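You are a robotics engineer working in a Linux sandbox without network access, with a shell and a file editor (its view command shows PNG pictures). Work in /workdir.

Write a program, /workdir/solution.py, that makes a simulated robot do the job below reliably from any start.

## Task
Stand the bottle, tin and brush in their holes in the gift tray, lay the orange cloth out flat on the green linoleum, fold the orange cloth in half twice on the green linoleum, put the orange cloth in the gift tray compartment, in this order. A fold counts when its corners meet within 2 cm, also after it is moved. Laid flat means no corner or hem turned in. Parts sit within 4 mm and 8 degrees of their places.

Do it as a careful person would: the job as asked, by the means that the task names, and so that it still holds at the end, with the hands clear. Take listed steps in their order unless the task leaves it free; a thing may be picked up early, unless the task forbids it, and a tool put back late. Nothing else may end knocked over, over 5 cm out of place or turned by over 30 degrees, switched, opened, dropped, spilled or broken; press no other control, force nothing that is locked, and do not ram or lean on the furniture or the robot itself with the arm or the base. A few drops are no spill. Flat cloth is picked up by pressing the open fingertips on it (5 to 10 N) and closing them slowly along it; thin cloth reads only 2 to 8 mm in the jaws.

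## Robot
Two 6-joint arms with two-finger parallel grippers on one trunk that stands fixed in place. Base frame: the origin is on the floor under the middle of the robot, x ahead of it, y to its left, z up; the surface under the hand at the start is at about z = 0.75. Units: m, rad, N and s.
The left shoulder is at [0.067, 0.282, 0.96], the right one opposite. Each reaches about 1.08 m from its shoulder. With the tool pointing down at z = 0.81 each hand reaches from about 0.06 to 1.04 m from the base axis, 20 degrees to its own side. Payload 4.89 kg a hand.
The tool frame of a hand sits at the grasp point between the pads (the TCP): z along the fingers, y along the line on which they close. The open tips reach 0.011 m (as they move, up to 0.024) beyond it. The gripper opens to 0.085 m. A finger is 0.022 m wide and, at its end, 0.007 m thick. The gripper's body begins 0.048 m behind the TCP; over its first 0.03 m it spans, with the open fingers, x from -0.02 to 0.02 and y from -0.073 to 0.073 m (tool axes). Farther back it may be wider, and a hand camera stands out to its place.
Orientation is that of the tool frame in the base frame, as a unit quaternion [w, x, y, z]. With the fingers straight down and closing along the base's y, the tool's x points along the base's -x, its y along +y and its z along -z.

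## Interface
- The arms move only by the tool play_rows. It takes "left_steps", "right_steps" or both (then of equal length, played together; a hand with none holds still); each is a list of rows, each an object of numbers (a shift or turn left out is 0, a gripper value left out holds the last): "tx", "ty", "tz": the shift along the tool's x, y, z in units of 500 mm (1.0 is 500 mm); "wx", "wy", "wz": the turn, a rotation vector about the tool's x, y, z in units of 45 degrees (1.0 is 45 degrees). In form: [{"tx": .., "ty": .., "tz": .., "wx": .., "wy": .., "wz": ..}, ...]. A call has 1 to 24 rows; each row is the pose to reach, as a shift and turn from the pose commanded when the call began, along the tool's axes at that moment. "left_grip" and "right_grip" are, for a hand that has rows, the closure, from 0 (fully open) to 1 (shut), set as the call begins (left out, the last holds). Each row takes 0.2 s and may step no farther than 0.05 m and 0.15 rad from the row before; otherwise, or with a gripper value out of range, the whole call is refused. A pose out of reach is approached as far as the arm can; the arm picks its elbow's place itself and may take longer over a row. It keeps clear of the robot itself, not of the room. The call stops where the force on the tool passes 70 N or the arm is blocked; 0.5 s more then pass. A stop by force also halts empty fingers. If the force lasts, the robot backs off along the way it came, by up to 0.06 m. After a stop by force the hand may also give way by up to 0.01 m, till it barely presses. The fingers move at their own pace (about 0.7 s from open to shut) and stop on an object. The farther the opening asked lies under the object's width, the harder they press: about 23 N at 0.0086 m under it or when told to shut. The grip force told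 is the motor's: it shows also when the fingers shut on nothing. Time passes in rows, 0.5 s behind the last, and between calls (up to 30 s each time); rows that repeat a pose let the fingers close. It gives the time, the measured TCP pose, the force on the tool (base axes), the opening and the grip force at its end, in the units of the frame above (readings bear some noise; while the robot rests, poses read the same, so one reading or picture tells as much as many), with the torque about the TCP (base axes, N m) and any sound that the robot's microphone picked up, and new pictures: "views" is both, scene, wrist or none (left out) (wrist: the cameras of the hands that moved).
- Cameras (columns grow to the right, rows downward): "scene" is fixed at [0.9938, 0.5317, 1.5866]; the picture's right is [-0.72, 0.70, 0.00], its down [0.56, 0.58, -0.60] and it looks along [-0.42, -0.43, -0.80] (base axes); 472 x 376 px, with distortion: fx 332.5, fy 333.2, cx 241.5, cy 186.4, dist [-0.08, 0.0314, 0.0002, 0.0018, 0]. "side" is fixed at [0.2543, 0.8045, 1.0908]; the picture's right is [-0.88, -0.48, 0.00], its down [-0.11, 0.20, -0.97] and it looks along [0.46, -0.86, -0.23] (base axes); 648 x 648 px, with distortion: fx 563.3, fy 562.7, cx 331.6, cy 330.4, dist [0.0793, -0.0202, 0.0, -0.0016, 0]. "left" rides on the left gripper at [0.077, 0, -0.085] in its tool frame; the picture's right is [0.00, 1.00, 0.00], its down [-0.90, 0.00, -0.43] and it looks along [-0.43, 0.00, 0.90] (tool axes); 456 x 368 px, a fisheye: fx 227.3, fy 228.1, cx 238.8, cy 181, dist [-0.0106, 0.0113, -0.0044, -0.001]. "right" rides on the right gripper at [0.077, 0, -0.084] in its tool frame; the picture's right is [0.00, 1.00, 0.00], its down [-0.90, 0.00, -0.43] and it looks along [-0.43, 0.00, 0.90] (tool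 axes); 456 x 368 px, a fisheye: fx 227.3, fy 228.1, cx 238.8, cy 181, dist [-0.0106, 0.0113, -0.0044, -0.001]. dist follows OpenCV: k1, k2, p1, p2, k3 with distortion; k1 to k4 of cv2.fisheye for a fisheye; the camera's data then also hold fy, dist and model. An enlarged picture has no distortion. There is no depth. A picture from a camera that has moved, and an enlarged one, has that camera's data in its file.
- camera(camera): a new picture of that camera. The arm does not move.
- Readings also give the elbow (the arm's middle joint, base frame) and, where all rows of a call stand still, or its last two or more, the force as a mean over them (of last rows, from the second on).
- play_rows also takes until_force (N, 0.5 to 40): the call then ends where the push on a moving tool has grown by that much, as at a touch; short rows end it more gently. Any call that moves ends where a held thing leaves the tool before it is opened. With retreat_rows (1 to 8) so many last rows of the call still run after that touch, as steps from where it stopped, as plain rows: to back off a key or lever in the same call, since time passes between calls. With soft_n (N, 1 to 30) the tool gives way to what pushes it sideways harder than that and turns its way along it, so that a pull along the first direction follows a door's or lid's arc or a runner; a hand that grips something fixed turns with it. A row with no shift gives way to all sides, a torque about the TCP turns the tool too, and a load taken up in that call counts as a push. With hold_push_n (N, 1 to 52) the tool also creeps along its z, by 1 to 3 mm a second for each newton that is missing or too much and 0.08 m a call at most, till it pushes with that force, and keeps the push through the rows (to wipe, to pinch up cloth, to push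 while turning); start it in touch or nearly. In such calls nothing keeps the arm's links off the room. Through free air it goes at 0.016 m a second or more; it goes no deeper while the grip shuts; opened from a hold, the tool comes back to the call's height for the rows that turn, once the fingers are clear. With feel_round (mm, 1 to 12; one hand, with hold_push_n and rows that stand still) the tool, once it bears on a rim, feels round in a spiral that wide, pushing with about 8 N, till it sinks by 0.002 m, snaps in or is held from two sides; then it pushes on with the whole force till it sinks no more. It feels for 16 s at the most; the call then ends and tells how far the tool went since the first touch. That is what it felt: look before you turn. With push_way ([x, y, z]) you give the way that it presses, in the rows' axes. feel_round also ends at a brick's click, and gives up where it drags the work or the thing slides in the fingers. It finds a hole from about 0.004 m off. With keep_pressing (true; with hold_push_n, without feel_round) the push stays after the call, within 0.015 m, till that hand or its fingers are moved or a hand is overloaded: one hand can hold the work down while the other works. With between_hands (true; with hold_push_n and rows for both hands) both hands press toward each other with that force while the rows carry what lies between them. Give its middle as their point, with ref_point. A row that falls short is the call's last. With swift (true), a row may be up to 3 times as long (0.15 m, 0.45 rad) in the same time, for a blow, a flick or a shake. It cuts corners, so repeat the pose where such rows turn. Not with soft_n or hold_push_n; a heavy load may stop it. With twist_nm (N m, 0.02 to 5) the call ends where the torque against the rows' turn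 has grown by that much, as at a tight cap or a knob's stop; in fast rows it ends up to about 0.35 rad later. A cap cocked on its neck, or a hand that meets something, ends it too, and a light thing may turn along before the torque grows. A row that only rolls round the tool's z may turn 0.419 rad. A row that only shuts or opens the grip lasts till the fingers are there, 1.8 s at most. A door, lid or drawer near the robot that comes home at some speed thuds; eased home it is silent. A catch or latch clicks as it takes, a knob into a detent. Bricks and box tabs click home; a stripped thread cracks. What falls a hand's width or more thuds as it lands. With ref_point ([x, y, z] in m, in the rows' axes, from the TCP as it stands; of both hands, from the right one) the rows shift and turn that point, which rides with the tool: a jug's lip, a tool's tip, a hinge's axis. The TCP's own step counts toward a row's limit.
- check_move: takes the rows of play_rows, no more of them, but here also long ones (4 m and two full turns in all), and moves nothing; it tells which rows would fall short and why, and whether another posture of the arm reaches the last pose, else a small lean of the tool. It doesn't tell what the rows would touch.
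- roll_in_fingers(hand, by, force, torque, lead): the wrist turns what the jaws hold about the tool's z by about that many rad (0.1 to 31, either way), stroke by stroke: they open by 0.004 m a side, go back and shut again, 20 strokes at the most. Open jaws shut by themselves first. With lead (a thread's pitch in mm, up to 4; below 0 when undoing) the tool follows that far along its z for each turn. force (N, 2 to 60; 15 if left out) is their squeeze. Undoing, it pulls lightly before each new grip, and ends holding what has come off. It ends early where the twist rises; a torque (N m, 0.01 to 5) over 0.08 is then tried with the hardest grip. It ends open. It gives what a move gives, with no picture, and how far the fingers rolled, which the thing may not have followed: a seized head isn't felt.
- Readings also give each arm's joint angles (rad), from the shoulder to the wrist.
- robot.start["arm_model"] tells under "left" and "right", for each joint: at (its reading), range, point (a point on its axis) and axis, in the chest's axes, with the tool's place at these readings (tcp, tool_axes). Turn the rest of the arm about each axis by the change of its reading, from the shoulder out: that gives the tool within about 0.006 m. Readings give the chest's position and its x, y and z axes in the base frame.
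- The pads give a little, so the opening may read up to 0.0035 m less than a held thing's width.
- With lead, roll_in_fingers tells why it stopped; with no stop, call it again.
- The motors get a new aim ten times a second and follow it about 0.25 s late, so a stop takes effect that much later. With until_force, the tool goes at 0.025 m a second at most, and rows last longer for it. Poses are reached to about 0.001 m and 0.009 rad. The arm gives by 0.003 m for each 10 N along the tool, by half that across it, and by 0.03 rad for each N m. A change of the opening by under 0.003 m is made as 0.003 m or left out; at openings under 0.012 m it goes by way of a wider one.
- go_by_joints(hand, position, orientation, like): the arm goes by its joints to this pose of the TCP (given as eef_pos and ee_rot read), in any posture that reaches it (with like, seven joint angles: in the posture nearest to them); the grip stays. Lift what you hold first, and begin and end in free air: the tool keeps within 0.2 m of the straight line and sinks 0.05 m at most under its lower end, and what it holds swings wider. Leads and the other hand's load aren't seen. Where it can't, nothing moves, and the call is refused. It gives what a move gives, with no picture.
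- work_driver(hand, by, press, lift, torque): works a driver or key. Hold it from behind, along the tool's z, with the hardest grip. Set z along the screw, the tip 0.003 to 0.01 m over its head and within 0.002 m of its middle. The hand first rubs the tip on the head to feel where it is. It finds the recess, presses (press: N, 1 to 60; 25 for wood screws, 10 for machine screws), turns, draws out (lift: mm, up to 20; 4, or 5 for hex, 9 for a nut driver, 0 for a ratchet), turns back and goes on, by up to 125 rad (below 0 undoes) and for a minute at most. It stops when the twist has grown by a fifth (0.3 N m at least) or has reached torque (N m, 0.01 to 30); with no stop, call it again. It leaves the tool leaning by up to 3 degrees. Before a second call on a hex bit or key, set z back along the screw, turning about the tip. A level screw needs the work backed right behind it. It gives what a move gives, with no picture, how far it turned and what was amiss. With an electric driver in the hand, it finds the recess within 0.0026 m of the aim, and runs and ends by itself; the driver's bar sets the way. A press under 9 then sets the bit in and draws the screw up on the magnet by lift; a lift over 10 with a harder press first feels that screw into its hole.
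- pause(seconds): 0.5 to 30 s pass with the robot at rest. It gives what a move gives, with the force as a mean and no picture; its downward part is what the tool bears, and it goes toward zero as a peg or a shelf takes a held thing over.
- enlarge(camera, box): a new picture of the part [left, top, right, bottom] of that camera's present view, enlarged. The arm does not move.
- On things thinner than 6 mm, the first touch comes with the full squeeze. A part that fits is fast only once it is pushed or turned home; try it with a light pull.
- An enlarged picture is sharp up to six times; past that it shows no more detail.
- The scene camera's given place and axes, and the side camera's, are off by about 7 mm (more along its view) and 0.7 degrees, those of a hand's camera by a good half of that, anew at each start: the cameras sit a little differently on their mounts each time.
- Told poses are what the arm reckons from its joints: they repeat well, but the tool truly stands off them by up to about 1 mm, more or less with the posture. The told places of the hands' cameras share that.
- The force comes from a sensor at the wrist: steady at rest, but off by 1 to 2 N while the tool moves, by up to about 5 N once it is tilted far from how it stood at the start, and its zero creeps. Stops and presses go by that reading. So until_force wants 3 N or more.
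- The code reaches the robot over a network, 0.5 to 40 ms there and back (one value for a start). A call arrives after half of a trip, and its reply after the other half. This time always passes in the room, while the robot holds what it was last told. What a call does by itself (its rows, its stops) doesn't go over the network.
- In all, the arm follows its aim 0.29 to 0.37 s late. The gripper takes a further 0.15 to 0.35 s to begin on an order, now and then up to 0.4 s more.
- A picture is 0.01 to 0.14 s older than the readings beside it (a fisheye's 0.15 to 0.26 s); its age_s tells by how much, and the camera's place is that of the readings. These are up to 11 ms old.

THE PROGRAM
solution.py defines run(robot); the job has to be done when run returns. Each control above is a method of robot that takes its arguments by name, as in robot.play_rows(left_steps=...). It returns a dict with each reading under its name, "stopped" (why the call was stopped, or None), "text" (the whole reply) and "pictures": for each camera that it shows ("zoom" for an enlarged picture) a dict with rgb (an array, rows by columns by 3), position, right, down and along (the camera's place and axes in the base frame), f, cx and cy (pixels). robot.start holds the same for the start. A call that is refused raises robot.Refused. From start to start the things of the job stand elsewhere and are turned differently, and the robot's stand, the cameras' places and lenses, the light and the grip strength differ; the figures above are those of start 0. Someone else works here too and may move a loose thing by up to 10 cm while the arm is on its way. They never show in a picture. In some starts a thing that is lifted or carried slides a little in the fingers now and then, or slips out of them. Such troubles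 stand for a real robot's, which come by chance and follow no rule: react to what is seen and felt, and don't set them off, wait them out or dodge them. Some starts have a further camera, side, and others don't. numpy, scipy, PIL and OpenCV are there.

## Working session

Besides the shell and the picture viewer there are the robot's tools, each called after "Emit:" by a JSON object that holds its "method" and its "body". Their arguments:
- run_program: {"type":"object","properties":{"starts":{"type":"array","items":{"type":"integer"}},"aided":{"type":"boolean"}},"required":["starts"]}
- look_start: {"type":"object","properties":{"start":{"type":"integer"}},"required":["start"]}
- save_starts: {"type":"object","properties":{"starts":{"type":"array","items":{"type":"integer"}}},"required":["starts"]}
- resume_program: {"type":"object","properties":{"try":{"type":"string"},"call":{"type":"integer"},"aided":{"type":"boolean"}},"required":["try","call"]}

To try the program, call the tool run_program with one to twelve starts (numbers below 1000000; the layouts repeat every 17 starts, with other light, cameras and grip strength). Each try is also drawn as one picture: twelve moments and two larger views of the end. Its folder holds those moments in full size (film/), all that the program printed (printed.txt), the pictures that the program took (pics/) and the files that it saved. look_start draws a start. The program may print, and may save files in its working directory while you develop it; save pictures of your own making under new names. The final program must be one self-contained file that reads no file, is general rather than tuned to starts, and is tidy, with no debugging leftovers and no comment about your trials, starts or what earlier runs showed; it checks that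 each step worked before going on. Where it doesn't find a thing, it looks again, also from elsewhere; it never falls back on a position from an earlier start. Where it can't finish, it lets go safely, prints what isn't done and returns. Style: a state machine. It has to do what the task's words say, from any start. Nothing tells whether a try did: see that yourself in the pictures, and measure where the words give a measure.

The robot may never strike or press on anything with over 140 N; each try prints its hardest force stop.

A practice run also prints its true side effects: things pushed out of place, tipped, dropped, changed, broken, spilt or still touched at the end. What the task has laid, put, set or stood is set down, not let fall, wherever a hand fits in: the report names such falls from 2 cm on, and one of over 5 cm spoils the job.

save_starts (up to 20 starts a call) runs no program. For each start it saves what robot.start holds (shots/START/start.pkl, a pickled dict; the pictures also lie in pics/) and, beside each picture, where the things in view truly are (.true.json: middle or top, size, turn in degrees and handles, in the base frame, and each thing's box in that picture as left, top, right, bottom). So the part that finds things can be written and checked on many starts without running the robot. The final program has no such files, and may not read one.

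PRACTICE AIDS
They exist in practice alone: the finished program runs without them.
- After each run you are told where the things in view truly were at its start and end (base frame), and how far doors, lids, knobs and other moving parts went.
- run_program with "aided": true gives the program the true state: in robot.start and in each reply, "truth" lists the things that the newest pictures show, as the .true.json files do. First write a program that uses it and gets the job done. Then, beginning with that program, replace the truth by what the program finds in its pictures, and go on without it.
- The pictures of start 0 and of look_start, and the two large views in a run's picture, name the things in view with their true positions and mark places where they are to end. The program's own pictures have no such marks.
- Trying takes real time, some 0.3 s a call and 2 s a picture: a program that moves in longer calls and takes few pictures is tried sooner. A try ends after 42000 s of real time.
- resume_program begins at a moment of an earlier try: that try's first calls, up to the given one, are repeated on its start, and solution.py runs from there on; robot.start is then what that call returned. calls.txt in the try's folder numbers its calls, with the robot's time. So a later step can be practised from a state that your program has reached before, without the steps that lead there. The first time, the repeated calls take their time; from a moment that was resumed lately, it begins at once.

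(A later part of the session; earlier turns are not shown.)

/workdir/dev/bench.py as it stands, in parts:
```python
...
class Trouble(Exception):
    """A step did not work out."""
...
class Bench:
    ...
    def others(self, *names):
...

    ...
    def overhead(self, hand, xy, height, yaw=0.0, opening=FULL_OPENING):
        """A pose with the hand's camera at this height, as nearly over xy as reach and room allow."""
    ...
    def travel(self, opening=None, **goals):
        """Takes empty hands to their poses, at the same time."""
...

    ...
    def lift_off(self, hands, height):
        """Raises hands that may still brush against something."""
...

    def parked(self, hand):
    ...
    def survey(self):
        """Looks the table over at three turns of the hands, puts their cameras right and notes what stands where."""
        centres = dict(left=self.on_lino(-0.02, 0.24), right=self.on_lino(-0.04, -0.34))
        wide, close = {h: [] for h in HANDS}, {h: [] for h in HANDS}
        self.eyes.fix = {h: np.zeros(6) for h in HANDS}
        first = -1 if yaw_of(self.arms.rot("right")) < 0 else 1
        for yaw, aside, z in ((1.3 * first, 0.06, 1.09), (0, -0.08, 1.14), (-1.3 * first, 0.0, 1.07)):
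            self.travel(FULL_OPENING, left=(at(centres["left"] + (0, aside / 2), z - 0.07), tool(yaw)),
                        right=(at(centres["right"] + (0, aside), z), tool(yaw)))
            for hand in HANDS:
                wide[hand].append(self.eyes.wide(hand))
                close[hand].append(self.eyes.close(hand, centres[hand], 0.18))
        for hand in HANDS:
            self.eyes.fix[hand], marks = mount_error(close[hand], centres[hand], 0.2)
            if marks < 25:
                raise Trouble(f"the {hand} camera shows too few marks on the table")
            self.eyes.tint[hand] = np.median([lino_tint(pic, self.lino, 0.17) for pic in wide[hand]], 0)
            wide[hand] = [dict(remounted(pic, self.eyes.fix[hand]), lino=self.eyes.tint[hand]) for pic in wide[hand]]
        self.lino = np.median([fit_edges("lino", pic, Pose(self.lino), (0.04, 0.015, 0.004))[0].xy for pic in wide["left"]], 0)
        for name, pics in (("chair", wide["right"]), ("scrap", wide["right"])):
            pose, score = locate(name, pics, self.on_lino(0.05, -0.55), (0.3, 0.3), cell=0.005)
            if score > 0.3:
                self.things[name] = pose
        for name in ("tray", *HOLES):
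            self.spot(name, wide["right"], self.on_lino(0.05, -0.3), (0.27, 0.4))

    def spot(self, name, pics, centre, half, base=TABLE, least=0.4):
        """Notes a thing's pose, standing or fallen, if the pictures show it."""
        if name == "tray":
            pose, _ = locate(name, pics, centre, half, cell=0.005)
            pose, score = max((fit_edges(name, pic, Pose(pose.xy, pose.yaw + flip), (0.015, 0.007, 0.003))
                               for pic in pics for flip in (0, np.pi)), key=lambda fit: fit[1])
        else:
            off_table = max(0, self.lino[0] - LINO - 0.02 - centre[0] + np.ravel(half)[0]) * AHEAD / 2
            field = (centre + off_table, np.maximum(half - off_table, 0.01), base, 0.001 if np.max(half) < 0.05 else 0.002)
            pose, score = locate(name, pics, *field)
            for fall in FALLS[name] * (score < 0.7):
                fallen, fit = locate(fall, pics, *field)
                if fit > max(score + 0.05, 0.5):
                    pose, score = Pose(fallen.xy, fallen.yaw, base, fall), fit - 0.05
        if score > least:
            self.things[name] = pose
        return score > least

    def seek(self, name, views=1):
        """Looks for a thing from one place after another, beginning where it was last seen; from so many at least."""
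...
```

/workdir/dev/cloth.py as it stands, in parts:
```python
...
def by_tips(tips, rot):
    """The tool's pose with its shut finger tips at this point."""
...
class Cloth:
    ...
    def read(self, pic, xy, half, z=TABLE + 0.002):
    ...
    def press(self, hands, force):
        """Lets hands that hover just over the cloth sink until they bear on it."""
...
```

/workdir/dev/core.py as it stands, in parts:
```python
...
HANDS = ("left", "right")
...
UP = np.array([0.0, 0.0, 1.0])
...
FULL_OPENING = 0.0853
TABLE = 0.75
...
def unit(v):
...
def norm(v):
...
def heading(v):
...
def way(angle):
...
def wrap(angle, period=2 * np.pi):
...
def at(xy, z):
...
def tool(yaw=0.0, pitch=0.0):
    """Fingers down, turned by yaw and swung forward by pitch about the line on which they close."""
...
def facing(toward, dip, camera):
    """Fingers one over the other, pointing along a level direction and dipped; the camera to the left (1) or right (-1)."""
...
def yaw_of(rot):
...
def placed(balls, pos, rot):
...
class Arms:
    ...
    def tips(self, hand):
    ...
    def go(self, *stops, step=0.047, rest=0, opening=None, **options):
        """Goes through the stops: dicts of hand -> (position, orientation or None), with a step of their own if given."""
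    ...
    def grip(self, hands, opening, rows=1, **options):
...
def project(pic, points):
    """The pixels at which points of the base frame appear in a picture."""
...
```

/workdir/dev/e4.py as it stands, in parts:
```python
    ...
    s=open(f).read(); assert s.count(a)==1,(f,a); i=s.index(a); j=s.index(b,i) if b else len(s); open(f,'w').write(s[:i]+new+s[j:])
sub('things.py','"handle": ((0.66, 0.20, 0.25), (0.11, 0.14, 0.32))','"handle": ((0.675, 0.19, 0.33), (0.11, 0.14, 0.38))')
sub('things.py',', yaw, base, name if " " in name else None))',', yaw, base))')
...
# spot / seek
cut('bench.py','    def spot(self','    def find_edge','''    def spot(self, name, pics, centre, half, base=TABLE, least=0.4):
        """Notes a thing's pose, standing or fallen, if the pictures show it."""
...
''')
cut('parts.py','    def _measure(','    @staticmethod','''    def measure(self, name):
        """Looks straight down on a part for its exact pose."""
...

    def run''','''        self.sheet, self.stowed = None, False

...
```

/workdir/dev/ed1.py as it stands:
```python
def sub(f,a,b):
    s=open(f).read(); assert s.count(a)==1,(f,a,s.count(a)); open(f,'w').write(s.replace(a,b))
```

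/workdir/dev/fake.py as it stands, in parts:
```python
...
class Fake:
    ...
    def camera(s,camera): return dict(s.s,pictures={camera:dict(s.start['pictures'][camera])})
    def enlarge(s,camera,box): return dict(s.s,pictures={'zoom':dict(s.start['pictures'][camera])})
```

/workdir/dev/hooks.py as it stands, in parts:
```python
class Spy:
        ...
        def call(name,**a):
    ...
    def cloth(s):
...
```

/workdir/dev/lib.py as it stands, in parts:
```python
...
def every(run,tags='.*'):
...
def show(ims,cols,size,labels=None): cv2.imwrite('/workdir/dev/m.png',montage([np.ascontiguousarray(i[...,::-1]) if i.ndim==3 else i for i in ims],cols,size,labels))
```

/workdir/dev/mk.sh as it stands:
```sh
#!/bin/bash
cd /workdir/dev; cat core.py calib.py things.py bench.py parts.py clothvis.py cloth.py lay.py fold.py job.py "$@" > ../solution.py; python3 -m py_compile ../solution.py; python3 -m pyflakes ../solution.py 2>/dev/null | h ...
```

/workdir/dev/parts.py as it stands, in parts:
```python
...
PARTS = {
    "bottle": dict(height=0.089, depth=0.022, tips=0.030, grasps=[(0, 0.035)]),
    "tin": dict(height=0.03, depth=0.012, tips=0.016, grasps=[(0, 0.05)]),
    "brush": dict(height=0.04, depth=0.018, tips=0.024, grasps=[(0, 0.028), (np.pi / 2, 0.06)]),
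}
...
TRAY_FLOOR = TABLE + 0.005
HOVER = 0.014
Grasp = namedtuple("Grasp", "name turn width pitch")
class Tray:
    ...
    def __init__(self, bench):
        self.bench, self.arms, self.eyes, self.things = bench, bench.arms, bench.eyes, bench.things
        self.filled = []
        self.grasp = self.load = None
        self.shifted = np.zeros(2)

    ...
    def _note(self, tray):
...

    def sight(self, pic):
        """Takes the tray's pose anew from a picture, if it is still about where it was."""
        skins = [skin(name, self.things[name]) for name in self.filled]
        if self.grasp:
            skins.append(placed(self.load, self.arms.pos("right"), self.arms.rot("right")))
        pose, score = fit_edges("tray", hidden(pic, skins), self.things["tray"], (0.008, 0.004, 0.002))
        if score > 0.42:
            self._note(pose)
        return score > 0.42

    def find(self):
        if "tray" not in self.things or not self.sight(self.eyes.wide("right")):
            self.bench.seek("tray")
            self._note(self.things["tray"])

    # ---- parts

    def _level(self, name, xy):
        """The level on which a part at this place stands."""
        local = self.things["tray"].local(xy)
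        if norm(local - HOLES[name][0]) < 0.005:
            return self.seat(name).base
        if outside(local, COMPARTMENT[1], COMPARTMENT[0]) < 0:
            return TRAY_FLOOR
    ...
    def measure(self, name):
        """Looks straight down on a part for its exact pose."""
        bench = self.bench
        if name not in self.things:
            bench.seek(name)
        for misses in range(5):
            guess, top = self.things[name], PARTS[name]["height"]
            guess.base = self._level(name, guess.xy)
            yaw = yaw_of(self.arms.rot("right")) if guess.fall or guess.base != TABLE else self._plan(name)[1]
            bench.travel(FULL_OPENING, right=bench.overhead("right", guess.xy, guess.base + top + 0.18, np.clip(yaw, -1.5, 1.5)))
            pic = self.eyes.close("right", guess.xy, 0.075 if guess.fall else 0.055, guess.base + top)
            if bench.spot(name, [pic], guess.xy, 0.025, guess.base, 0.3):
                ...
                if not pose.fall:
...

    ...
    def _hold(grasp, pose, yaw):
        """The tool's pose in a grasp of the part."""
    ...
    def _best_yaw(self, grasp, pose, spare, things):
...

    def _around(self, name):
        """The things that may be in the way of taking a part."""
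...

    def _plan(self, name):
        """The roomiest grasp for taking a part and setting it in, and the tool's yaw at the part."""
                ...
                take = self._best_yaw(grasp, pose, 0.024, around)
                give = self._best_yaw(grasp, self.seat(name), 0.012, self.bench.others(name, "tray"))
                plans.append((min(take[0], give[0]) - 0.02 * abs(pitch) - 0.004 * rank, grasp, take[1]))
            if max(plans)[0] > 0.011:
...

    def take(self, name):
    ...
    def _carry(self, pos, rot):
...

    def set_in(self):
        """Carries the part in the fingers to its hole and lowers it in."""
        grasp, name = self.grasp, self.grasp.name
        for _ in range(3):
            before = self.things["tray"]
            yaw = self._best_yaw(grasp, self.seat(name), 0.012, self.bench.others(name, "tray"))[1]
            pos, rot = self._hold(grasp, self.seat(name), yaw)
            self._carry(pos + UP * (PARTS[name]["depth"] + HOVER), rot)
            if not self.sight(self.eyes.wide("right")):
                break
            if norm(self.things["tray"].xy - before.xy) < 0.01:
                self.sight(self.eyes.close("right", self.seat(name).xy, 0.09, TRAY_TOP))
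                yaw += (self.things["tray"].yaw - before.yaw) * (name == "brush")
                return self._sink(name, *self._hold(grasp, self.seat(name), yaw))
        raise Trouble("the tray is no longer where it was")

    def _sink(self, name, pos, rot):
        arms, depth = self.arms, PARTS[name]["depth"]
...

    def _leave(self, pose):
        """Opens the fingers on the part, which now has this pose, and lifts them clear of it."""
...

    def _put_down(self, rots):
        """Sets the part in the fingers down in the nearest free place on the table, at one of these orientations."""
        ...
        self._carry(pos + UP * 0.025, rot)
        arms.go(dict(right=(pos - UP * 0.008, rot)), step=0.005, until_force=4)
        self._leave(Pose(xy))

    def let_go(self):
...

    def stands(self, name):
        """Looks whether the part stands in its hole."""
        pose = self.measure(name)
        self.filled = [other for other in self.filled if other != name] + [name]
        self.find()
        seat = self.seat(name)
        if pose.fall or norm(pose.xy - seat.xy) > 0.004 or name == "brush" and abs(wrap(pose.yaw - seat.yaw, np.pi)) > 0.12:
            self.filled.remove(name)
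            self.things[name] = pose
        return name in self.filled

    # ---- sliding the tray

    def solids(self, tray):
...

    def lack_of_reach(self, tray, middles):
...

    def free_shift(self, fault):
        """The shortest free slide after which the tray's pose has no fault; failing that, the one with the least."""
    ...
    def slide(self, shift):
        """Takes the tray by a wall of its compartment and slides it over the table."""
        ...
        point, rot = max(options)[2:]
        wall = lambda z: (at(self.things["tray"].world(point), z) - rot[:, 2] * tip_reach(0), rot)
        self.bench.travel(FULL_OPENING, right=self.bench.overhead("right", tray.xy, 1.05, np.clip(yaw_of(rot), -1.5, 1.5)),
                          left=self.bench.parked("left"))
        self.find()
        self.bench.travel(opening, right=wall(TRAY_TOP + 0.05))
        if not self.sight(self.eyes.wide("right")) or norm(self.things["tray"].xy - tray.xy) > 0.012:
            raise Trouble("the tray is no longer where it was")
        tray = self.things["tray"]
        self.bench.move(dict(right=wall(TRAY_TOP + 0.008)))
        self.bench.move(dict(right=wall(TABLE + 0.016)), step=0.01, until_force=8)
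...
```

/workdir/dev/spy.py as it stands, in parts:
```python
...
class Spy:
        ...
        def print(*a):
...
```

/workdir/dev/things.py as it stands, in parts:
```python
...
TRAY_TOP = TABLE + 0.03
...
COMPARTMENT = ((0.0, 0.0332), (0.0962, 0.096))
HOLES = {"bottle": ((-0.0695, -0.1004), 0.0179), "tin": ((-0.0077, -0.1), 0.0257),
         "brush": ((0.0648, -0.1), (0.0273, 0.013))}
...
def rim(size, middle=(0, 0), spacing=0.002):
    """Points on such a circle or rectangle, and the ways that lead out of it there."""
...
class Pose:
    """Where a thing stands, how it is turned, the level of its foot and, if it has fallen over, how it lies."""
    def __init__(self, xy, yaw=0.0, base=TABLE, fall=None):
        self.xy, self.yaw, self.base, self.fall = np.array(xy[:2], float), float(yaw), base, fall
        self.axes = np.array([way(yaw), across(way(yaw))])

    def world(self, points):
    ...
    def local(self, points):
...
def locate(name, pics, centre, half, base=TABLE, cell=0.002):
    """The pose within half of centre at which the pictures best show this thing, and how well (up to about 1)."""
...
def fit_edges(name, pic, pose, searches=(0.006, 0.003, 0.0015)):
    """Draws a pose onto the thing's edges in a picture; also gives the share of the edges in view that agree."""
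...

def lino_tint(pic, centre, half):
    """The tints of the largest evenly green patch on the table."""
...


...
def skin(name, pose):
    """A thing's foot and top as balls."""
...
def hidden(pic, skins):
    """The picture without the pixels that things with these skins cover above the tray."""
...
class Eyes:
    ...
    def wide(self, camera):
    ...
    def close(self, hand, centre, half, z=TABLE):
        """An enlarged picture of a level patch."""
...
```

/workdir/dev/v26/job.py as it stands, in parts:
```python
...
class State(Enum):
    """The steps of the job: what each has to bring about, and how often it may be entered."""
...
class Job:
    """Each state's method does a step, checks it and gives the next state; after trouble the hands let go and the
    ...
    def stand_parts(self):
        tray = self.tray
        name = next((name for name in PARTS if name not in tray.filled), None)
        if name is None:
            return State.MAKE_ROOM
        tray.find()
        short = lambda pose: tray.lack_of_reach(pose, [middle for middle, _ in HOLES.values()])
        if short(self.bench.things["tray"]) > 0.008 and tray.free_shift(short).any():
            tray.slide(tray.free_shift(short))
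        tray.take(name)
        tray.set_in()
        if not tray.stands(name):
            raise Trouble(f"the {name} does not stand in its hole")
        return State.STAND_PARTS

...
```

```bash
cd /workdir/dev; export PYTHONPATH=$PYTHONPATH:/workdir/dev:/workdir; python3 - <<'E'
from ed1 import sub
sub('things.py','''        self.xy, self.yaw, self.base, self.fall = np.array(xy[:2], float), float(yaw), base, fall
''','''        self.xy, self.yaw, self.base, self.fall = np.array(xy[:2], float), float(yaw), base, fall
        self.fit = 0.0
''')
sub('bench.py','''            pose, _ = locate(name, pics, centre, half, cell=0.005)
            pose, score = max((fit_edges(name, pic, Pose(pose.xy, pose.yaw + flip), (0.015, 0.007, 0.003))
                               for pic in pics for flip in (0, np.pi)), key=lambda fit: fit[1])
''','''            pose, _ = locate(name, pics, centre, half, cell=0.005)
            fits = [fit_edges(name, pic, guess, (0.015, 0.007, 0.003)) for pic in pics for guess in look_alikes(pose)]
            turned = lambda pose: name in self.things and abs(wrap(pose.yaw - self.things[name].yaw)) > np.pi / 4
            pose, score = max(((pose, score - 0.2 * turned(pose)) for pose, score in fits), key=lambda fit: fit[1])
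''')
sub('things.py','''def lino_tint(''','''def look_alikes(tray):
    """The poses of the tray that share this one's outline or its square compartment."""
    poses = [tray, Pose(tray.xy, tray.yaw + np.pi)]
    return poses + [Pose(Pose(pose.world(COMPARTMENT[0]), pose.yaw + turn).world(np.negative(COMPARTMENT[0])), pose.yaw + turn)
                    for pose in poses for turn in (np.pi / 2, np.pi, -np.pi / 2)]


def lino_tint(''')
sub('parts.py','''        self.filled = []
        self.grasp = self.load = None
''','''        self.filled, self.bottomed = [], {}
        self.grasp = self.load = None
''')
s=open('parts.py').read()
a=s.index('    def sight(self, pic):'); b=s.index('    # ---- parts')
s=s[:a]+'''    def _sight(self):
        """The tray's pose near the known one, as the right hand's camera shows it now, and how well that fits."""
        held = self.grasp and self.grasp.name
        skins = [skin(name, self.things[name]) for name in PARTS if name in self.things and name != held]
        if held:
            skins.append(placed(self.load, self.arms.pos("right"), self.arms.rot("right")))
        return fit_edges("tray", hidden(self.eyes.wide("right"), skins), self.things["tray"], (0.008, 0.004, 0.002))

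    def _confirm(self):
        pose, score = self._sight()
        if score < 0.36 or norm(pose.xy - self.things["tray"].xy) > 0.008:
            raise Trouble("the tray is no longer where it was")

    def _look_down(self, xy, z, yaw=None):
        yaw = np.clip(yaw_of(self.arms.rot("right")) if yaw is None else yaw, -1.5, 1.5)
        self.bench.travel(FULL_OPENING, right=self.bench.overhead("right", xy, z + 0.18, yaw), left=self.bench.parked("left"))

    def find(self, name=None):
        """Measures the tray's pose from above; from over a part's hole, with the hand turned as for setting it in."""
        for lost in [False] * ("tray" in self.things) + [True]:
            if lost:
                self.bench.seek("tray")
                self._note(self.things["tray"])
            if name:
                seat, grasp = self.seat(name), Grasp(name, *PARTS[name]["grasps"][0], 0)
                self._look_down(seat.xy, seat.base + PARTS[name]["height"], self._setting_yaw(grasp)[1])
            else:
                self._look_down(self.things["tray"].xy, TRAY_TOP + 0.09)
            pose, score = self._sight()
            if score > 0.5:
                return self._note(pose)

'''+s[b:]
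open('parts.py','w').write(s)
sub('parts.py','''            yaw = yaw_of(self.arms.rot("right")) if guess.fall or guess.base != TABLE else self._plan(name)[1]
            bench.travel(FULL_OPENING, right=bench.overhead("right", guess.xy, guess.base + top + 0.18, np.clip(yaw, -1.5, 1.5)))
''','''            self._look_down(guess.xy, guess.base + top, None if guess.fall or guess.base != TABLE else self._plan(name)[1])
''')
sub('parts.py','''                self.things[name] = pose
                if score > 0.42 and self._level(name, pose.xy) == guess.base and norm(pose.xy - guess.xy) < 0.022:
                    return pose
''','''                self.things[name], pose.fit = pose, score
                settled = self._level(name, pose.xy) == guess.base or misses > 0 and guess.base > TRAY_FLOOR
                if score > 0.42 and settled and norm(pose.xy - guess.xy) < 0.022:
                    return pose
''')
sub('parts.py','''    def _around(self, name):''','''    def _setting_yaw(self, grasp):
        return self._best_yaw(grasp, self.seat(grasp.name), 0.012, self.bench.others(grasp.name, "tray"))

    def _around(self, name):''')
sub('parts.py','''                give = self._best_yaw(grasp, self.seat(name), 0.012, self.bench.others(name, "tray"))
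''','''                give = self._setting_yaw(grasp)
''')
s=open('parts.py').read()
a=s.index('    def set_in(self):'); b=s.index('    def _leave(')
s=s[:a]+'''    def set_in(self):
        """Carries the part in the fingers to its hole and lowers it in, feeling for the hole if it meets the rim."""
        arms, grasp, name = self.arms, self.grasp, self.grasp.name
        depth = PARTS[name]["depth"]
        pos, rot = self._hold(grasp, self.seat(name), self._setting_yaw(grasp)[1])
        self._carry(pos + UP * (depth + HOVER), rot)
        self._confirm()
        arms.go(dict(right=(pos - UP * 0.01, rot)), step=0.004, until_force=4)
        touch = arms.pos("right")[2]
        if touch > pos[2] + 0.7 * depth:
            arms.grip(["right"], None, 3, hold_push_n=9, feel_round=5, push_way=[float(v) for v in rot.T @ -UP])
            if arms.pos("right")[2] > max(pos[2] + 0.7 * depth, touch - 0.005):
                raise Trouble(f"the {name} does not go into its hole")
        self.bottomed[name] = abs(arms.pos("right")[2] - pos[2]) < 0.004
        self._leave(self.seat(name))

'''+s[b:]
a=s.index('    def stands(self, name):'); b=s.index('    # ---- sliding the tray')
s=s[:a]+'''    def stands(self, name):
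        """Looks whether the part stands in its hole; one that is tilted in it shows a top of the wrong shape."""
        self.find(name)
        self.filled = [other for other in self.filled if other != name]
        self.things[name] = seat = self.seat(name)
        pose = self.measure(name)
        square = name != "brush" or abs(wrap(pose.yaw - seat.yaw, np.pi)) < 0.12
        if not pose.fall and square and norm(pose.xy - seat.xy) < 0.004 and (pose.fit > 0.85 or self.bottomed[name]):
            self.filled.append(name)
            self.things[name] = self.seat(name)
        return name in self.filled

'''+s[b:]
open('parts.py','w').write(s)
sub('parts.py','''        arms.go(dict(right=(pos - UP * 0.008, rot)), step=0.005, until_force=4)
        self._leave(Pose(xy))
''','''        arms.go(dict(right=(pos - UP * 0.02, rot)), step=0.005, until_force=4)
        self._leave(Pose(xy))

    def take_out(self, name):
        """Puts a part that sits badly on the tray back on the table, where it can be taken squarely."""
        self.take(name)
        self.bench.lift_off(["right"], 0.036)
        self._put_down([self.arms.rot("right")])
''')
sub('parts.py','''        self.bench.travel(FULL_OPENING, right=self.bench.overhead("right", tray.xy, 1.05, np.clip(yaw_of(rot), -1.5, 1.5)),
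                          left=self.bench.parked("left"))
        self.find()
        self.bench.travel(opening, right=wall(TRAY_TOP + 0.05))
        if not self.sight(self.eyes.wide("right")) or norm(self.things["tray"].xy - tray.xy) > 0.012:
            raise Trouble("the tray is no longer where it was")
        tray = self.things["tray"]
''','''        self.bench.travel(opening, right=wall(TRAY_TOP + 0.05), left=self.bench.parked("left"))
        self._confirm()
''')
sub('parts.py','''        wall = lambda z: (at(self.things["tray"].world(point), z)''','''        wall = lambda z: (at(tray.world(point), z)''')
sub('job.py','''        tray.find()
        short = lambda pose: tray.lack_of_reach(pose, [middle for middle, _ in HOLES.values()])
        if short(self.bench.things["tray"]) > 0.008 and tray.free_shift(short).any():
            tray.slide(tray.free_shift(short))
        if tray.measure(name).fall:
            return State.SET_UPRIGHT
        tray.take(name)
''','''        tray.find(name)
        short = lambda pose: tray.lack_of_reach(pose, [middle for middle, _ in HOLES.values()])
        if short(self.bench.things["tray"]) > 0.008 and tray.free_shift(short).any():
            tray.slide(tray.free_shift(short))
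            tray.find(name)
        pose = tray.measure(name)
        if pose.fall:
            return State.SET_UPRIGHT
        if pose.base > TRAY_FLOOR:
            tray.take_out(name)
            return State.STAND_PARTS
        tray.take(name)
''')
E
grep -n "bring_back\|tray.find" job.py; for s in 66 67; do ls ../runs/028_start$s/d*tidyup*; done;  grep -A22 '^> lay_in' ../runs/028_start66/log.txt | cut -c1-150
```

```text
93:        tray.find(name)
97:            tray.find(name)
113:        tray.find()
153:            self.bring_back(lambda pose: max(0, 0.006 - self.folder.way_in(dict(things, **self.tray.solids(pose)))[0]))
160:    def bring_back(self, fault):
171:        self.bring_back(lambda pose: 0)
176:        self.tray.find()
../runs/028_start66/d072_tidyup_closer.pkl
../runs/028_start66/d073_tidyup_wider.pkl
../runs/028_start67/d100_tidyup_closer.pkl
../runs/028_start67/d101_tidyup_wider.pkl
> lay_in #71 c267 t437
    c268 442.2 24 {} r [ 1.031 -0.172  0.946] F[ 0.6 -0.8 -0.5] w4.0  
    c269 443.3 2 {} r [ 1.028 -0.176  0.956] F[ 0.5 -1.  -0.7] w4.0  
    c270 447.3 12 {} r [ 0.852 -0.132  0.769] F[ 1.  -1.4  0.8] w4.0  
    c271 449.5 1 {'right_grip': 0.82} r [ 0.853 -0.132  0.77 ] F[ 0.6 -1.1 -0.4] w15.2  
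    c272 451.0 4 {} r [ 0.815 -0.123  0.786] F[ 0.7 -0.8 -0.8] w15.2  
    c273 452.1 2 {} r [ 0.814 -0.123  0.866] F[ 0.4 -1.2 -0.8] w14.8  
> tidy_up #71 c273 t452
    c274 454.6 8 {'left_grip': 0.0, 'right_grip': 0.0, 'swift': True} l [0.59  0.439 1.038] F[0.3 0.2 0.3] w85.1 r [ 0.886 -0.151  0.971] F[-0.3 -0.1 
V #72 lo0.27 top25 z(7,25,18,11) pair(8,5) all(23,14) a0.254 s(144,138,146,136) c(2,1,13,4) b11 
   fit tray #73 0.98 (0,-1) 0deg
> stands bottle #73 c276 t455
> measure bottle #73 c276 t455
    c277 457.1 2 {'right_grip': 0.0, 'swift': True} r [ 0.831 -0.156  0.931] F[-0.1  0.  -0.4] w85.1  
   loc bottle #74 0.71 (2,-1) 49deg
   fit bottle #74 1.00 (1,0) 49deg
   fit tray #75 0.97 (0,-1) 0deg
= True {'foot_top_z': [0.758, 0.847], 'tilt': 0}
> stands tin #75 c279 t457
> measure tin #75 c279 t457
    c280 458.8 2 {'right_grip': 0.0, 'swift': True} r [ 0.863 -0.208  0.881] F[ 0.   0.4 -1. ] w85.1  
   loc tin #76 0.72 (2,0) -51deg
   fit tin #76 1.00 (2,-1) -51deg
```

```bash
cd /workdir/dev; export PYTHONPATH=$PYTHONPATH:/workdir/dev:/workdir; cat > t46.py <<'E'
from lib import *
ims=[];lab=[]
last={}
for s,n,tag,d in every(sys.argv[1],'tidyup_closer'): last[s]=(n,d)
for s,(n,d) in last.items():
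    T={t['name']:t for t in d['truth']}; im=d['pic']['rgb'].copy(); c=np.array(T['orange cloth']['own_corners'])
    for p,(u,v) in zip(c,project(d['pic'],c)): cv2.circle(im,(int(u),int(v)),2,(0,0,255),-1)
    t=T['oak gift tray']; tr=Pose(t['centre'],np.radians(t['yaw']))
    print(s,(tr.local(c)-COMPARTMENT[0]).round(3).tolist(),(c[:,2]-.75).round(3))
    ims.append(im); lab.append(str(s))
show(ims,4,400,lab)
E
python3 t46.py 028
```

```text
63 [[-0.075, -0.066], [-0.067, -0.072], [-0.067, -0.072], [-0.077, -0.073]] [0.011 0.016 0.018 0.006]
65 [[0.071, -0.072], [0.064, -0.07], [0.07, -0.065], [0.075, -0.066]] [0.019 0.022 0.026 0.02 ]
66 [[-0.072, -0.077], [-0.067, -0.064], [-0.067, -0.067], [-0.071, -0.072]] [0.007 0.025 0.018 0.011]
67 [[0.074, -0.073], [0.073, -0.078], [0.076, -0.073], [0.07, -0.077]] [0.025 0.028 0.031 0.006]
68 [[0.077, -0.069], [0.066, -0.068], [0.068, -0.069], [0.075, -0.067]] [0.006 0.014 0.012 0.012]
69 [[-0.074, 0.07], [-0.069, 0.061], [-0.068, 0.065], [-0.066, 0.069]] [0.006 0.011 0.009 0.008]
70 [[0.071, -0.075], [0.071, -0.07], [0.072, -0.068], [0.074, -0.07]] [0.012 0.018 0.021 0.012]
71 [[-0.076, 0.069], [-0.067, 0.062], [-0.061, 0.066], [-0.072, 0.068]] [0.006 0.018 0.016 0.011]
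72 [[-0.07, -0.071], [-0.068, -0.069], [-0.066, -0.067], [-0.068, -0.073]] [0.014 0.016 0.02  0.015]
73 [[-0.071, 0.069], [-0.069, 0.065], [-0.069, 0.067], [-0.068, 0.069]] [0.006 0.019 0.016 0.009]
74 [[-0.072, -0.07], [-0.068, -0.068], [-0.064, -0.067], [-0.07, -0.073]] [0.012 0.015 0.024 0.01 ]
```

View /workdir/dev/m.png

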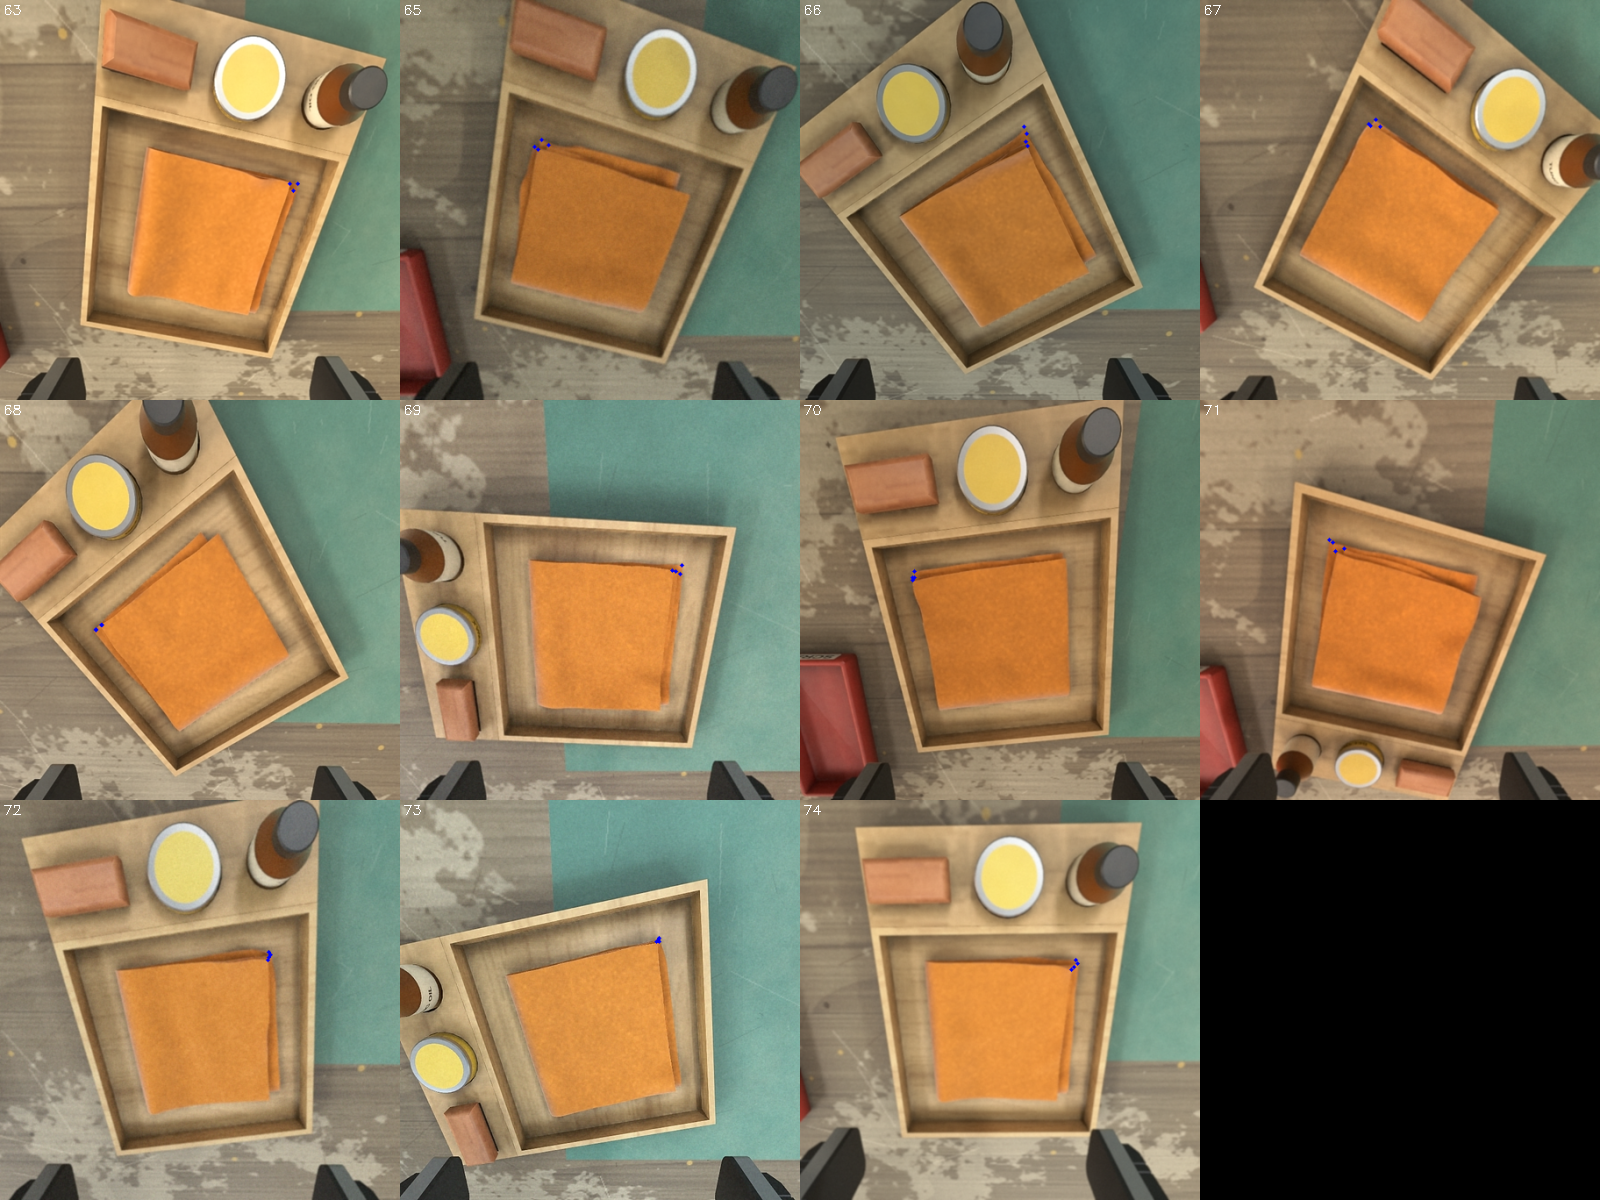

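```bash
cd /workdir/dev; for s in 65 66 67 71 74; do grep '^V' ../runs/028_start$s/log.txt | tail -3 | cut -d' ' -f2-7 | tr '\n' '|'; echo; done; for s in 66 67; do grep -A8 '^> lay_in' ../runs/028_start$s/log.txt | tail -3 | cut -c1-100; tail -22 ../runs/028_start$s/calls.txt | head -8 | cut -c1-150; done; cat rbase.py | head -40
```

```text
#71 lo0.26 top25 z(6,11,15,5) pair(9,8) all(12,8)|#72 lo0.27 top25 z(6,11,14,5) pair(9,8) all(11,8)|#77 lo0.27 top30 z(19,22,26,20) pair(8,7) all(12,12)|
#66 lo0.27 top23 z(1,19,12,4) pair(7,4) all(19,7)|#67 lo0.27 top22 z(1,19,12,4) pair(7,3) all(19,7)|#72 lo0.27 top25 z(7,25,18,11) pair(8,5) all(23,14)|
#94 lo0.26 top16 z(9,12,15,1) pair(10,6) all(14,6)|#95 lo0.27 top16 z(7,11,14,1) pair(9,6) all(13,6)|#100 lo0.27 top31 z(25,28,31,6) pair(20,6) all(26,7)|
#65 lo0.26 top27 z(1,17,13,5) pair(8,7) all(18,13)|#66 lo0.27 top26 z(1,15,12,5) pair(9,8) all(17,13)|#71 lo0.27 top29 z(6,18,16,11) pair(8,7) all(19,16)|
#118 lo0.26 top21 z(4,8,17,4) pair(9,4) all(14,4)|#119 lo0.27 top21 z(4,7,17,3) pair(10,4) all(15,5)|#124 lo0.26 top24 z(12,15,24,10) pair(10,4) all(16,9)|
    c273 452.1 2 {} r [ 0.814 -0.123  0.866] F[ 0.4 -1.2 -0.8] w14.8  
> tidy_up #71 c273 t452
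    c274 454.6 8 {'left_grip': 0.0, 'right_grip': 0.0, 'swift': True} l [0.59  0.439 1.038] F[0.3 0.
265 435.4 s play_rows
266 436.7 s play_rows
267 436.7 s camera
268 442.2 s play_rows
269 443.3 s play_rows
270 447.3 s play_rows
271 449.5 s play_rows
272 451.0 s play_rows
    c396 631.7 2 {} r [ 0.817 -0.345  0.867] F[ 0.1  0.1 -1.1] w15.6  
> tidy_up #99 c396 t632
    c397 633.6 6 {'left_grip': 0.0, 'right_grip': 0.0, 'swift': True} l [0.54  0.339 1.039] F[ 0.8 -
388 616.4 s play_rows
389 617.6 s play_rows
390 617.6 s camera
391 623.1 s play_rows
392 625.0 s play_rows
393 628.0 s play_rows
394 629.3 s play_rows
395 630.7 s play_rows

class Lab:
    def __init__(s,robot,lino):
        resumed(robot); s.B=B=Bench(robot); s.C=Folder(B); s.A=B.arms; s.S=Spy(robot,B); B.lino=np.array(lino)
        for h in HANDS: B.eyes.tint[h]=lino_tint(B.eyes.wide(h),B.lino,0.19)
        s.C.hang=lambda:s.peek('hang')
    def say(s,tag):
        oc,lo=s.S.cloth()
        print(tag,lo,' '.join('(%d,%d,%d)'%tuple(np.round((p-(0.7,0.15,0.75))*1000)) for p in oc),'top%d'%((s.S.TR['orange cloth']['top_z']-0.75)*1000),'w',[round(s.A.opening(h)*1000,1) for h in HANDS]); return oc
    def peek(s,tag):
        s.S.side(tag); return s.say(tag)
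    def look(s,tag,xy,half=0.18,hand='left',z=TABLE+0.002):
        s.S.tag=tag; sh=s.C.view(hand,np.array(xy),half,z); return s.say(tag),sh
def box(sh):
    b=cv2.boxPoints(cv2.minAreaRect(sh.line.astype(np.float32)*1000))/1000
    return b[np.argsort([heading(p-b.mean(0)) for p in b])]
def run(robot):
    import traceback
    try: trial(robot)
    except Exception as e: print(traceback.format_exc()[-700:])
```

```bash
cd /workdir/dev; grep -n -A8 "def resumed" *.py | head -30; cat dry.py | head -50
```

```text
hooks.py:33:def resumed(robot):
hooks.py-34-    if 'arm_model' not in robot.start: robot.start['arm_model']=_ARM
hooks.py-35-    robot.start.setdefault('chest position',[0,0,0.96])
hooks.py-36-    robot.start['pictures']={h:robot.camera(camera=h)['pictures'][h] for h in HANDS}
"""runs the built solution on the fake robot, with a survey put in by hand"""
import runpy,os,sys,numpy as np,pickle,glob
from fake import Fake
os.makedirs('/tmp/dry',exist_ok=True); os.chdir('/tmp/dry')
G=runpy.run_path('/workdir/solution.py'); G['run'](Fake(7))
os.system('grep -v "^    c" log.txt | cut -c1-200 | tail -25')
```

```bash
cd /workdir/dev; export PYTHONPATH=$PYTHONPATH:/workdir/dev:/workdir; grep -n "_ARM" hooks.py | cut -c1-80; python3 - <<'E'
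from ed1 import sub
sub('job.py','''        tray = self.tray
        for _ in range(2):
            home''','''        tray = self.tray
        tray.find()
        for _ in range(2):
            home''')
sub('job.py','''        self.tray.find()
        self.stowed =''','''        self.stowed =''')
E
grep -E "^_ARM" hooks.py > xres.py; cat >> xres.py <<'E'
def resumed(robot):
    if 'arm_model' not in robot.start: robot.start['arm_model']=_ARM
    robot.start.setdefault('chest position',[0,0,0.96])
    robot.start['pictures']={h:robot.camera(camera=h)['pictures'][h] for h in HANDS}
_mm=lambda v:'('+','.join('%d'%round(x*1000) for x in v)+')'
E
cat > xpat.py <<'E'
def run(robot):
    resumed(robot); J=Job(robot); A=J.bench.arms; B=J.bench; TR={}
    def see(tag):
        for t in A.call('camera',camera='right')['truth']: TR[t['name']]=t
        c=np.array(TR['orange cloth']['own_corners']); d=np.linalg.norm(c[:,None]-c,axis=2); h=np.linalg.norm((c[:,None]-c)[...,:2],axis=2)
        print(tag,'z',_mm(c[:,2]-.75),'all',_mm((d.max(),h.max())),'top',round((TR['orange cloth']['top_z']-.75)*1000)); return c
    c=see('start'); m=np.array(TR['orange cloth']['centre'][:2]); k=c[:,:2].mean(0); inw=unit(m-k)
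    rot=tool(wrap(heading(inw)-np.pi/2,np.pi))
    P=lambda d,z:dict(right=by_tips(at(k+inw*d,z),rot))
    A.go(P(0.02,0.86),opening=0.0)
    def pat(d,f):
        A.go(P(d,0.80)); A.go(P(d,0.764),step=0.012); J.cloth.press(['right'],f); z=A.tips('right')[2]
        A.go(P(d,0.79),step=0.01); A.go(P(d,0.86),rest=3); see('pat %d %d z%.3f'%(d*1000,f,z))
    def stroke(a,b,z):
        A.go(P(a,0.80)); A.go(P(a,z),step=0.012); A.go(P(b,z),step=0.008); A.go(P(b,0.79),step=0.01); A.go(P(b,0.86),rest=3); see('stroke %d %d %.3f'%(a*1000,b*1000,z))
    pat(0.02,5); pat(0.045,5); stroke(0.08,0.012,0.763); pat(0.012,12); pat(0.10,5)
    A.call('pause',seconds=5); see('later')
E
./mk.sh xres.py xpat.py
```

```text
34:    if 'arm_model' not in robot.start: robot.start['arm_model']=_ARM
```

Emit:
{"method": "resume_program", "body": {"try": "028_start66", "call": 273, "aided": true}}

```text
start 66: the program ran to its end; ended at 500 s after 37 calls; force stops 0; side effects: none; picture: runs/029_start66/film.png
truly, at the start (base frame, m): oak gift tray middle [0.887, -0.164, 0.765], turned -60.0 degrees; oil bottle middle [0.66, -0.454, 0.794], turned -52.0 degrees; beeswax tin middle [0.635, -0.208, 0.765], turned -97.0 degrees; wax brush middle [0.614, -0.313, 0.77], turned -85.0 degrees; orange cloth middle [0.774, 0.293, 0.765], its own corners [[0.708, 0.229, 0.751], [0.761, 0.281, 0.751], [0.811, 0.406, 0.751], [0.807, 0.226, 0.751]], 27% lying open; green linoleum top [0.79, 0.02, 0.75], turned -90.0 degrees; gift tray compartment top [0.915, -0.147, 0.755], turned -60.0 degrees; walnut finial middle [0.77, -0.58, 0.993], turned -90.0 degrees; chair spindle middle [0.77, -0.61, 0.904], turned -90.0 degrees; crest rail middle [0.77, -0.64, 0.968], turned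 -90.0 degrees; chair spindle middle [0.77, -0.64, 0.904], turned -90.0 degrees; doll chair middle [0.72, -0.64, 0.871], turned -90.0 degrees
truly, at the end (base frame, m): oak gift tray middle [0.876, -0.162, 0.765], turned -59.0 degrees; oil bottle middle [0.753, -0.155, 0.802], turned -49.0 degrees; beeswax tin middle [0.786, -0.208, 0.783], turned -129.0 degrees; wax brush middle [0.825, -0.27, 0.782], turned -59.0 degrees; orange cloth middle [0.876, -0.14, 0.76], its own corners [[0.788, -0.104, 0.756], [0.797, -0.117, 0.772], [0.792, -0.106, 0.765], [0.793, -0.104, 0.76]], 27% lying open; green linoleum top [0.79, 0.02, 0.75], turned -90.0 degrees; gift tray compartment top [0.904, -0.145, 0.755], turned -59.0 degrees; scrap tray middle [0.96, -0.47, 0.765], turned -90.0 degrees; log truck leaflet middle [1.019, 0.06, 0.558], turned -90.0 degrees
start z (7,25,18,11) all (23,14) top 25
pat 20 5 z0.759 z (6,24,17,10) all (23,14) top 25
pat 45 5 z0.759 z (6,24,17,10) all (23,14) top 25
stroke 80 12 0.763 z (6,17,15,10) all (18,14) top 32
pat 12 12 z0.759 z (6,22,15,10) all (22,16) top 28
pat 100 5 z0.758 z (6,22,15,10) all (22,16) top 28
later z (6,22,15,10) all (22,16) top 28
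```

```bash
cd /workdir/dev; for s in 63 65 66 67 68 69 70 71 72 73 74; do echo -n "$s "; awk '/^> fold_twice/{a=last} /^> stow/{b=last} /^V/{last=$4" "$5" "$6" "$7; all=$4" "$5" "$7} END{print a, "|", b, "|", all}' ../runs/028_start$s/log.txt; done; ls ../runs/028_start*/d*scoopcorner_side* ; ls ../runs/028_start66/film | head -20
```

```text
63 top12 z(10,3,1,2) pair(9,3) all(276,276) | top16 z(3,9,10,1) pair(4,3) all(12,11) | top23 z(11,16,18,6) all(16,10)
65 top13 z(10,4,1,11) pair(8,7) all(274,274) | top25 z(6,11,15,5) pair(9,8) all(12,8) | top30 z(19,22,26,20) all(12,12)
66 top10 z(1,1,7,4) pair(7,5) all(277,277) | top23 z(1,19,12,4) pair(7,4) all(19,7) | top25 z(7,25,18,11) all(23,14)
67 top17 z(17,8,1,1) pair(18,8) all(275,275) | top16 z(9,12,15,1) pair(10,6) all(14,6) | top31 z(25,28,31,6) all(26,7)
68 top11 z(1,2,2,7) pair(9,6) all(276,276) | top17 z(1,8,7,7) pair(7,4) all(13,11) | top20 z(6,14,12,12) all(13,11)
69 top12 z(1,2,4,3) pair(9,9) all(277,277) | top23 z(1,5,4,3) pair(8,7) all(9,9) | top26 z(6,11,9,8) all(11,10)
70 top12 z(4,9,1,6) pair(11,9) all(272,272) | top21 z(3,9,12,3) pair(8,8) all(11,8) | top24 z(12,18,21,12) all(11,7)
71 top14 z(2,1,10,5) pair(11,7) all(277,277) | top27 z(1,17,13,5) pair(8,7) all(18,13) | top29 z(6,18,16,11) all(19,16)
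72 top15 z(7,15,1,5) pair(14,3) all(275,275) | top20 z(3,5,10,1) pair(5,4) all(10,5) | top24 z(14,16,20,15) all(8,6)
73 top12 z(1,2,6,3) pair(7,7) all(278,278) | top19 z(1,15,12,3) pair(6,6) all(15,6) | top25 z(6,19,16,9) all(14,5)
74 top12 z(5,7,1,4) pair(7,6) all(277,277) | top21 z(4,8,17,4) pair(9,4) all(14,4) | top24 z(12,15,24,10) all(16,9)
../runs/028_start63/d071_scoopcorner_side.pkl
../runs/028_start65/d076_scoopcorner_side.pkl
../runs/028_start66/d071_scoopcorner_side.pkl
../runs/028_start67/d099_scoopcorner_side.pkl
../runs/028_start68/d067_scoopcorner_side.pkl
../runs/028_start69/d065_scoopcorner_side.pkl
../runs/028_start70/d076_scoopcorner_side.pkl
../runs/028_start71/d070_scoopcorner_side.pkl
../runs/028_start72/d064_scoopcorner_side.pkl
../runs/028_start73/d074_scoopcorner_side.pkl
../runs/028_start74/d123_scoopcorner_side.pkl
00_0s.png
01_22s.png
02_40s.png
03_66s.png
04_105s.png
05_132s.png
06_162s.png
07_202s.png
08_251s.png
09_317s.png
10_372s.png
11_465s.png
```

```bash
cd /workdir/dev; export PYTHONPATH=$PYTHONPATH:/workdir/dev:/workdir; grep -E '^> (stow|fold_twice|fold )' ../runs/028_start66/log.txt; cat > xlook.py <<'E'
from PIL import Image
def run(robot):
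    resumed(robot); J=Job(robot); A=J.bench.arms; B=J.bench; TR={}
    def see(tag):
        for t in A.call('camera',camera='left')['truth']: TR[t['name']]=t
        c=np.array(TR['orange cloth']['own_corners']); d=np.linalg.norm(c[:,None]-c,axis=2); h=np.linalg.norm((c[:,None]-c)[...,:2],axis=2)
        print(tag,'z',_mm(c[:,2]-.75),'all',_mm((d.max(),h.max())),'top',round((TR['orange cloth']['top_z']-.75)*1000)); return c
    c=see('start'); m=np.array(TR['orange cloth']['centre'][:2]); print(c,m)
    for k,(hand,ang,cam) in enumerate((('left',-np.pi/2,-1),('left',-0.3,-1),('left',-2.3,-1),('right',0.6,1))):
        rot=facing(way(ang),0.25,cam); pos=at(m-way(ang)*0.16,0.83)
        try:
            A.go({hand:(A.pos(hand)*[1,1,0]+[0,0,1.0],None)},{hand:(at(pos,1.0),rot)},{hand:(pos,rot)},opening=0.085,rest=2)
            p=B.eyes.close(hand,m,0.1,0.76); Image.fromarray(p['rgb']).save('low%d.png'%k)
            A.go({hand:(at(pos,1.0),rot)})
            if k==2: A.go(dict(left=((0.6,0.45,1.0),tool())))
        except Exception as e: print(e)
    p=robot.camera(camera='side')['pictures']['side']; uv=project(p,at(m,.76)); 
    Image.fromarray(robot.enlarge(camera='side',box=[int(v) for v in(*(uv-70),*(uv+70))])['pictures']['zoom']['rgb']).save('low4.png')
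E
./mk.sh xres.py xlook.py
```

```text
> fold #55 c184 t276
> fold_twice #60 c207 t308
> fold #60 c207 t308
> stow #66 c238 t353
```

Emit:
{"method": "resume_program", "body": {"try": "028_start66", "call": 238, "aided": true}}

```text
start 66: the program ran to its end; ended at 381 s after 18 calls; force stops 0; side effects: none; picture: runs/030_start66/film.png
truly, at the start (base frame, m): oak gift tray middle [0.887, -0.164, 0.765], turned -60.0 degrees; oil bottle middle [0.66, -0.454, 0.794], turned -52.0 degrees; beeswax tin middle [0.635, -0.208, 0.765], turned -97.0 degrees; wax brush middle [0.614, -0.313, 0.77], turned -85.0 degrees; orange cloth middle [0.774, 0.293, 0.765], its own corners [[0.708, 0.229, 0.751], [0.761, 0.281, 0.751], [0.811, 0.406, 0.751], [0.807, 0.226, 0.751]], 27% lying open; green linoleum top [0.79, 0.02, 0.75], turned -90.0 degrees; gift tray compartment top [0.915, -0.147, 0.755], turned -60.0 degrees; walnut finial middle [0.77, -0.58, 0.993], turned -90.0 degrees; chair spindle middle [0.77, -0.61, 0.904], turned -90.0 degrees; crest rail middle [0.77, -0.64, 0.968], turned -90.0 degrees; chair spindle middle [0.77, -0.64, 0.904], turned -90.0 degrees; doll chair middle [0.72, -0.64, 0.871], turned -90.0 degrees
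truly, at the end (base frame, m): oak gift tray middle [0.892, -0.26, 0.765], turned -60.0 degrees; oil bottle middle [0.769, -0.25, 0.802], turned -52.0 degrees; beeswax tin middle [0.801, -0.303, 0.783], turned -132.0 degrees; wax brush middle [0.838, -0.366, 0.782], turned -59.0 degrees; orange cloth middle [0.772, 0.058, 0.755], its own corners [[0.837, 0.128, 0.751], [0.835, 0.121, 0.769], [0.833, 0.122, 0.762], [0.836, 0.124, 0.754]], 27% lying open; green linoleum top [0.79, 0.02, 0.75], turned -90.0 degrees; gift tray compartment top [0.921, -0.243, 0.755], turned -60.0 degrees
start z (1,19,12,4) all (19,7) top 23
[[0.837 0.128 0.751]
 [0.835 0.121 0.769]
 [0.833 0.122 0.762]
 [0.836 0.124 0.754]] [0.772 0.058]
```

```bash
cd /workdir/dev; export PYTHONPATH=$PYTHONPATH:/workdir/dev:/workdir; ls ../runs/030_start66/; python3 - <<'E'
from lib import *
fs=sorted(glob.glob('/workdir/runs/030_start66/low*.png'))
show([cv2.imread(f)[...,::-1] for f in fs],3,520,[os.path.basename(f) for f in fs])
print(len(fs))
E
```

```text
calls.txt
film
film.png
low0.png
low1.png
low2.png
low3.png
low4.png
pics
printed.txt
solution.py
5
```

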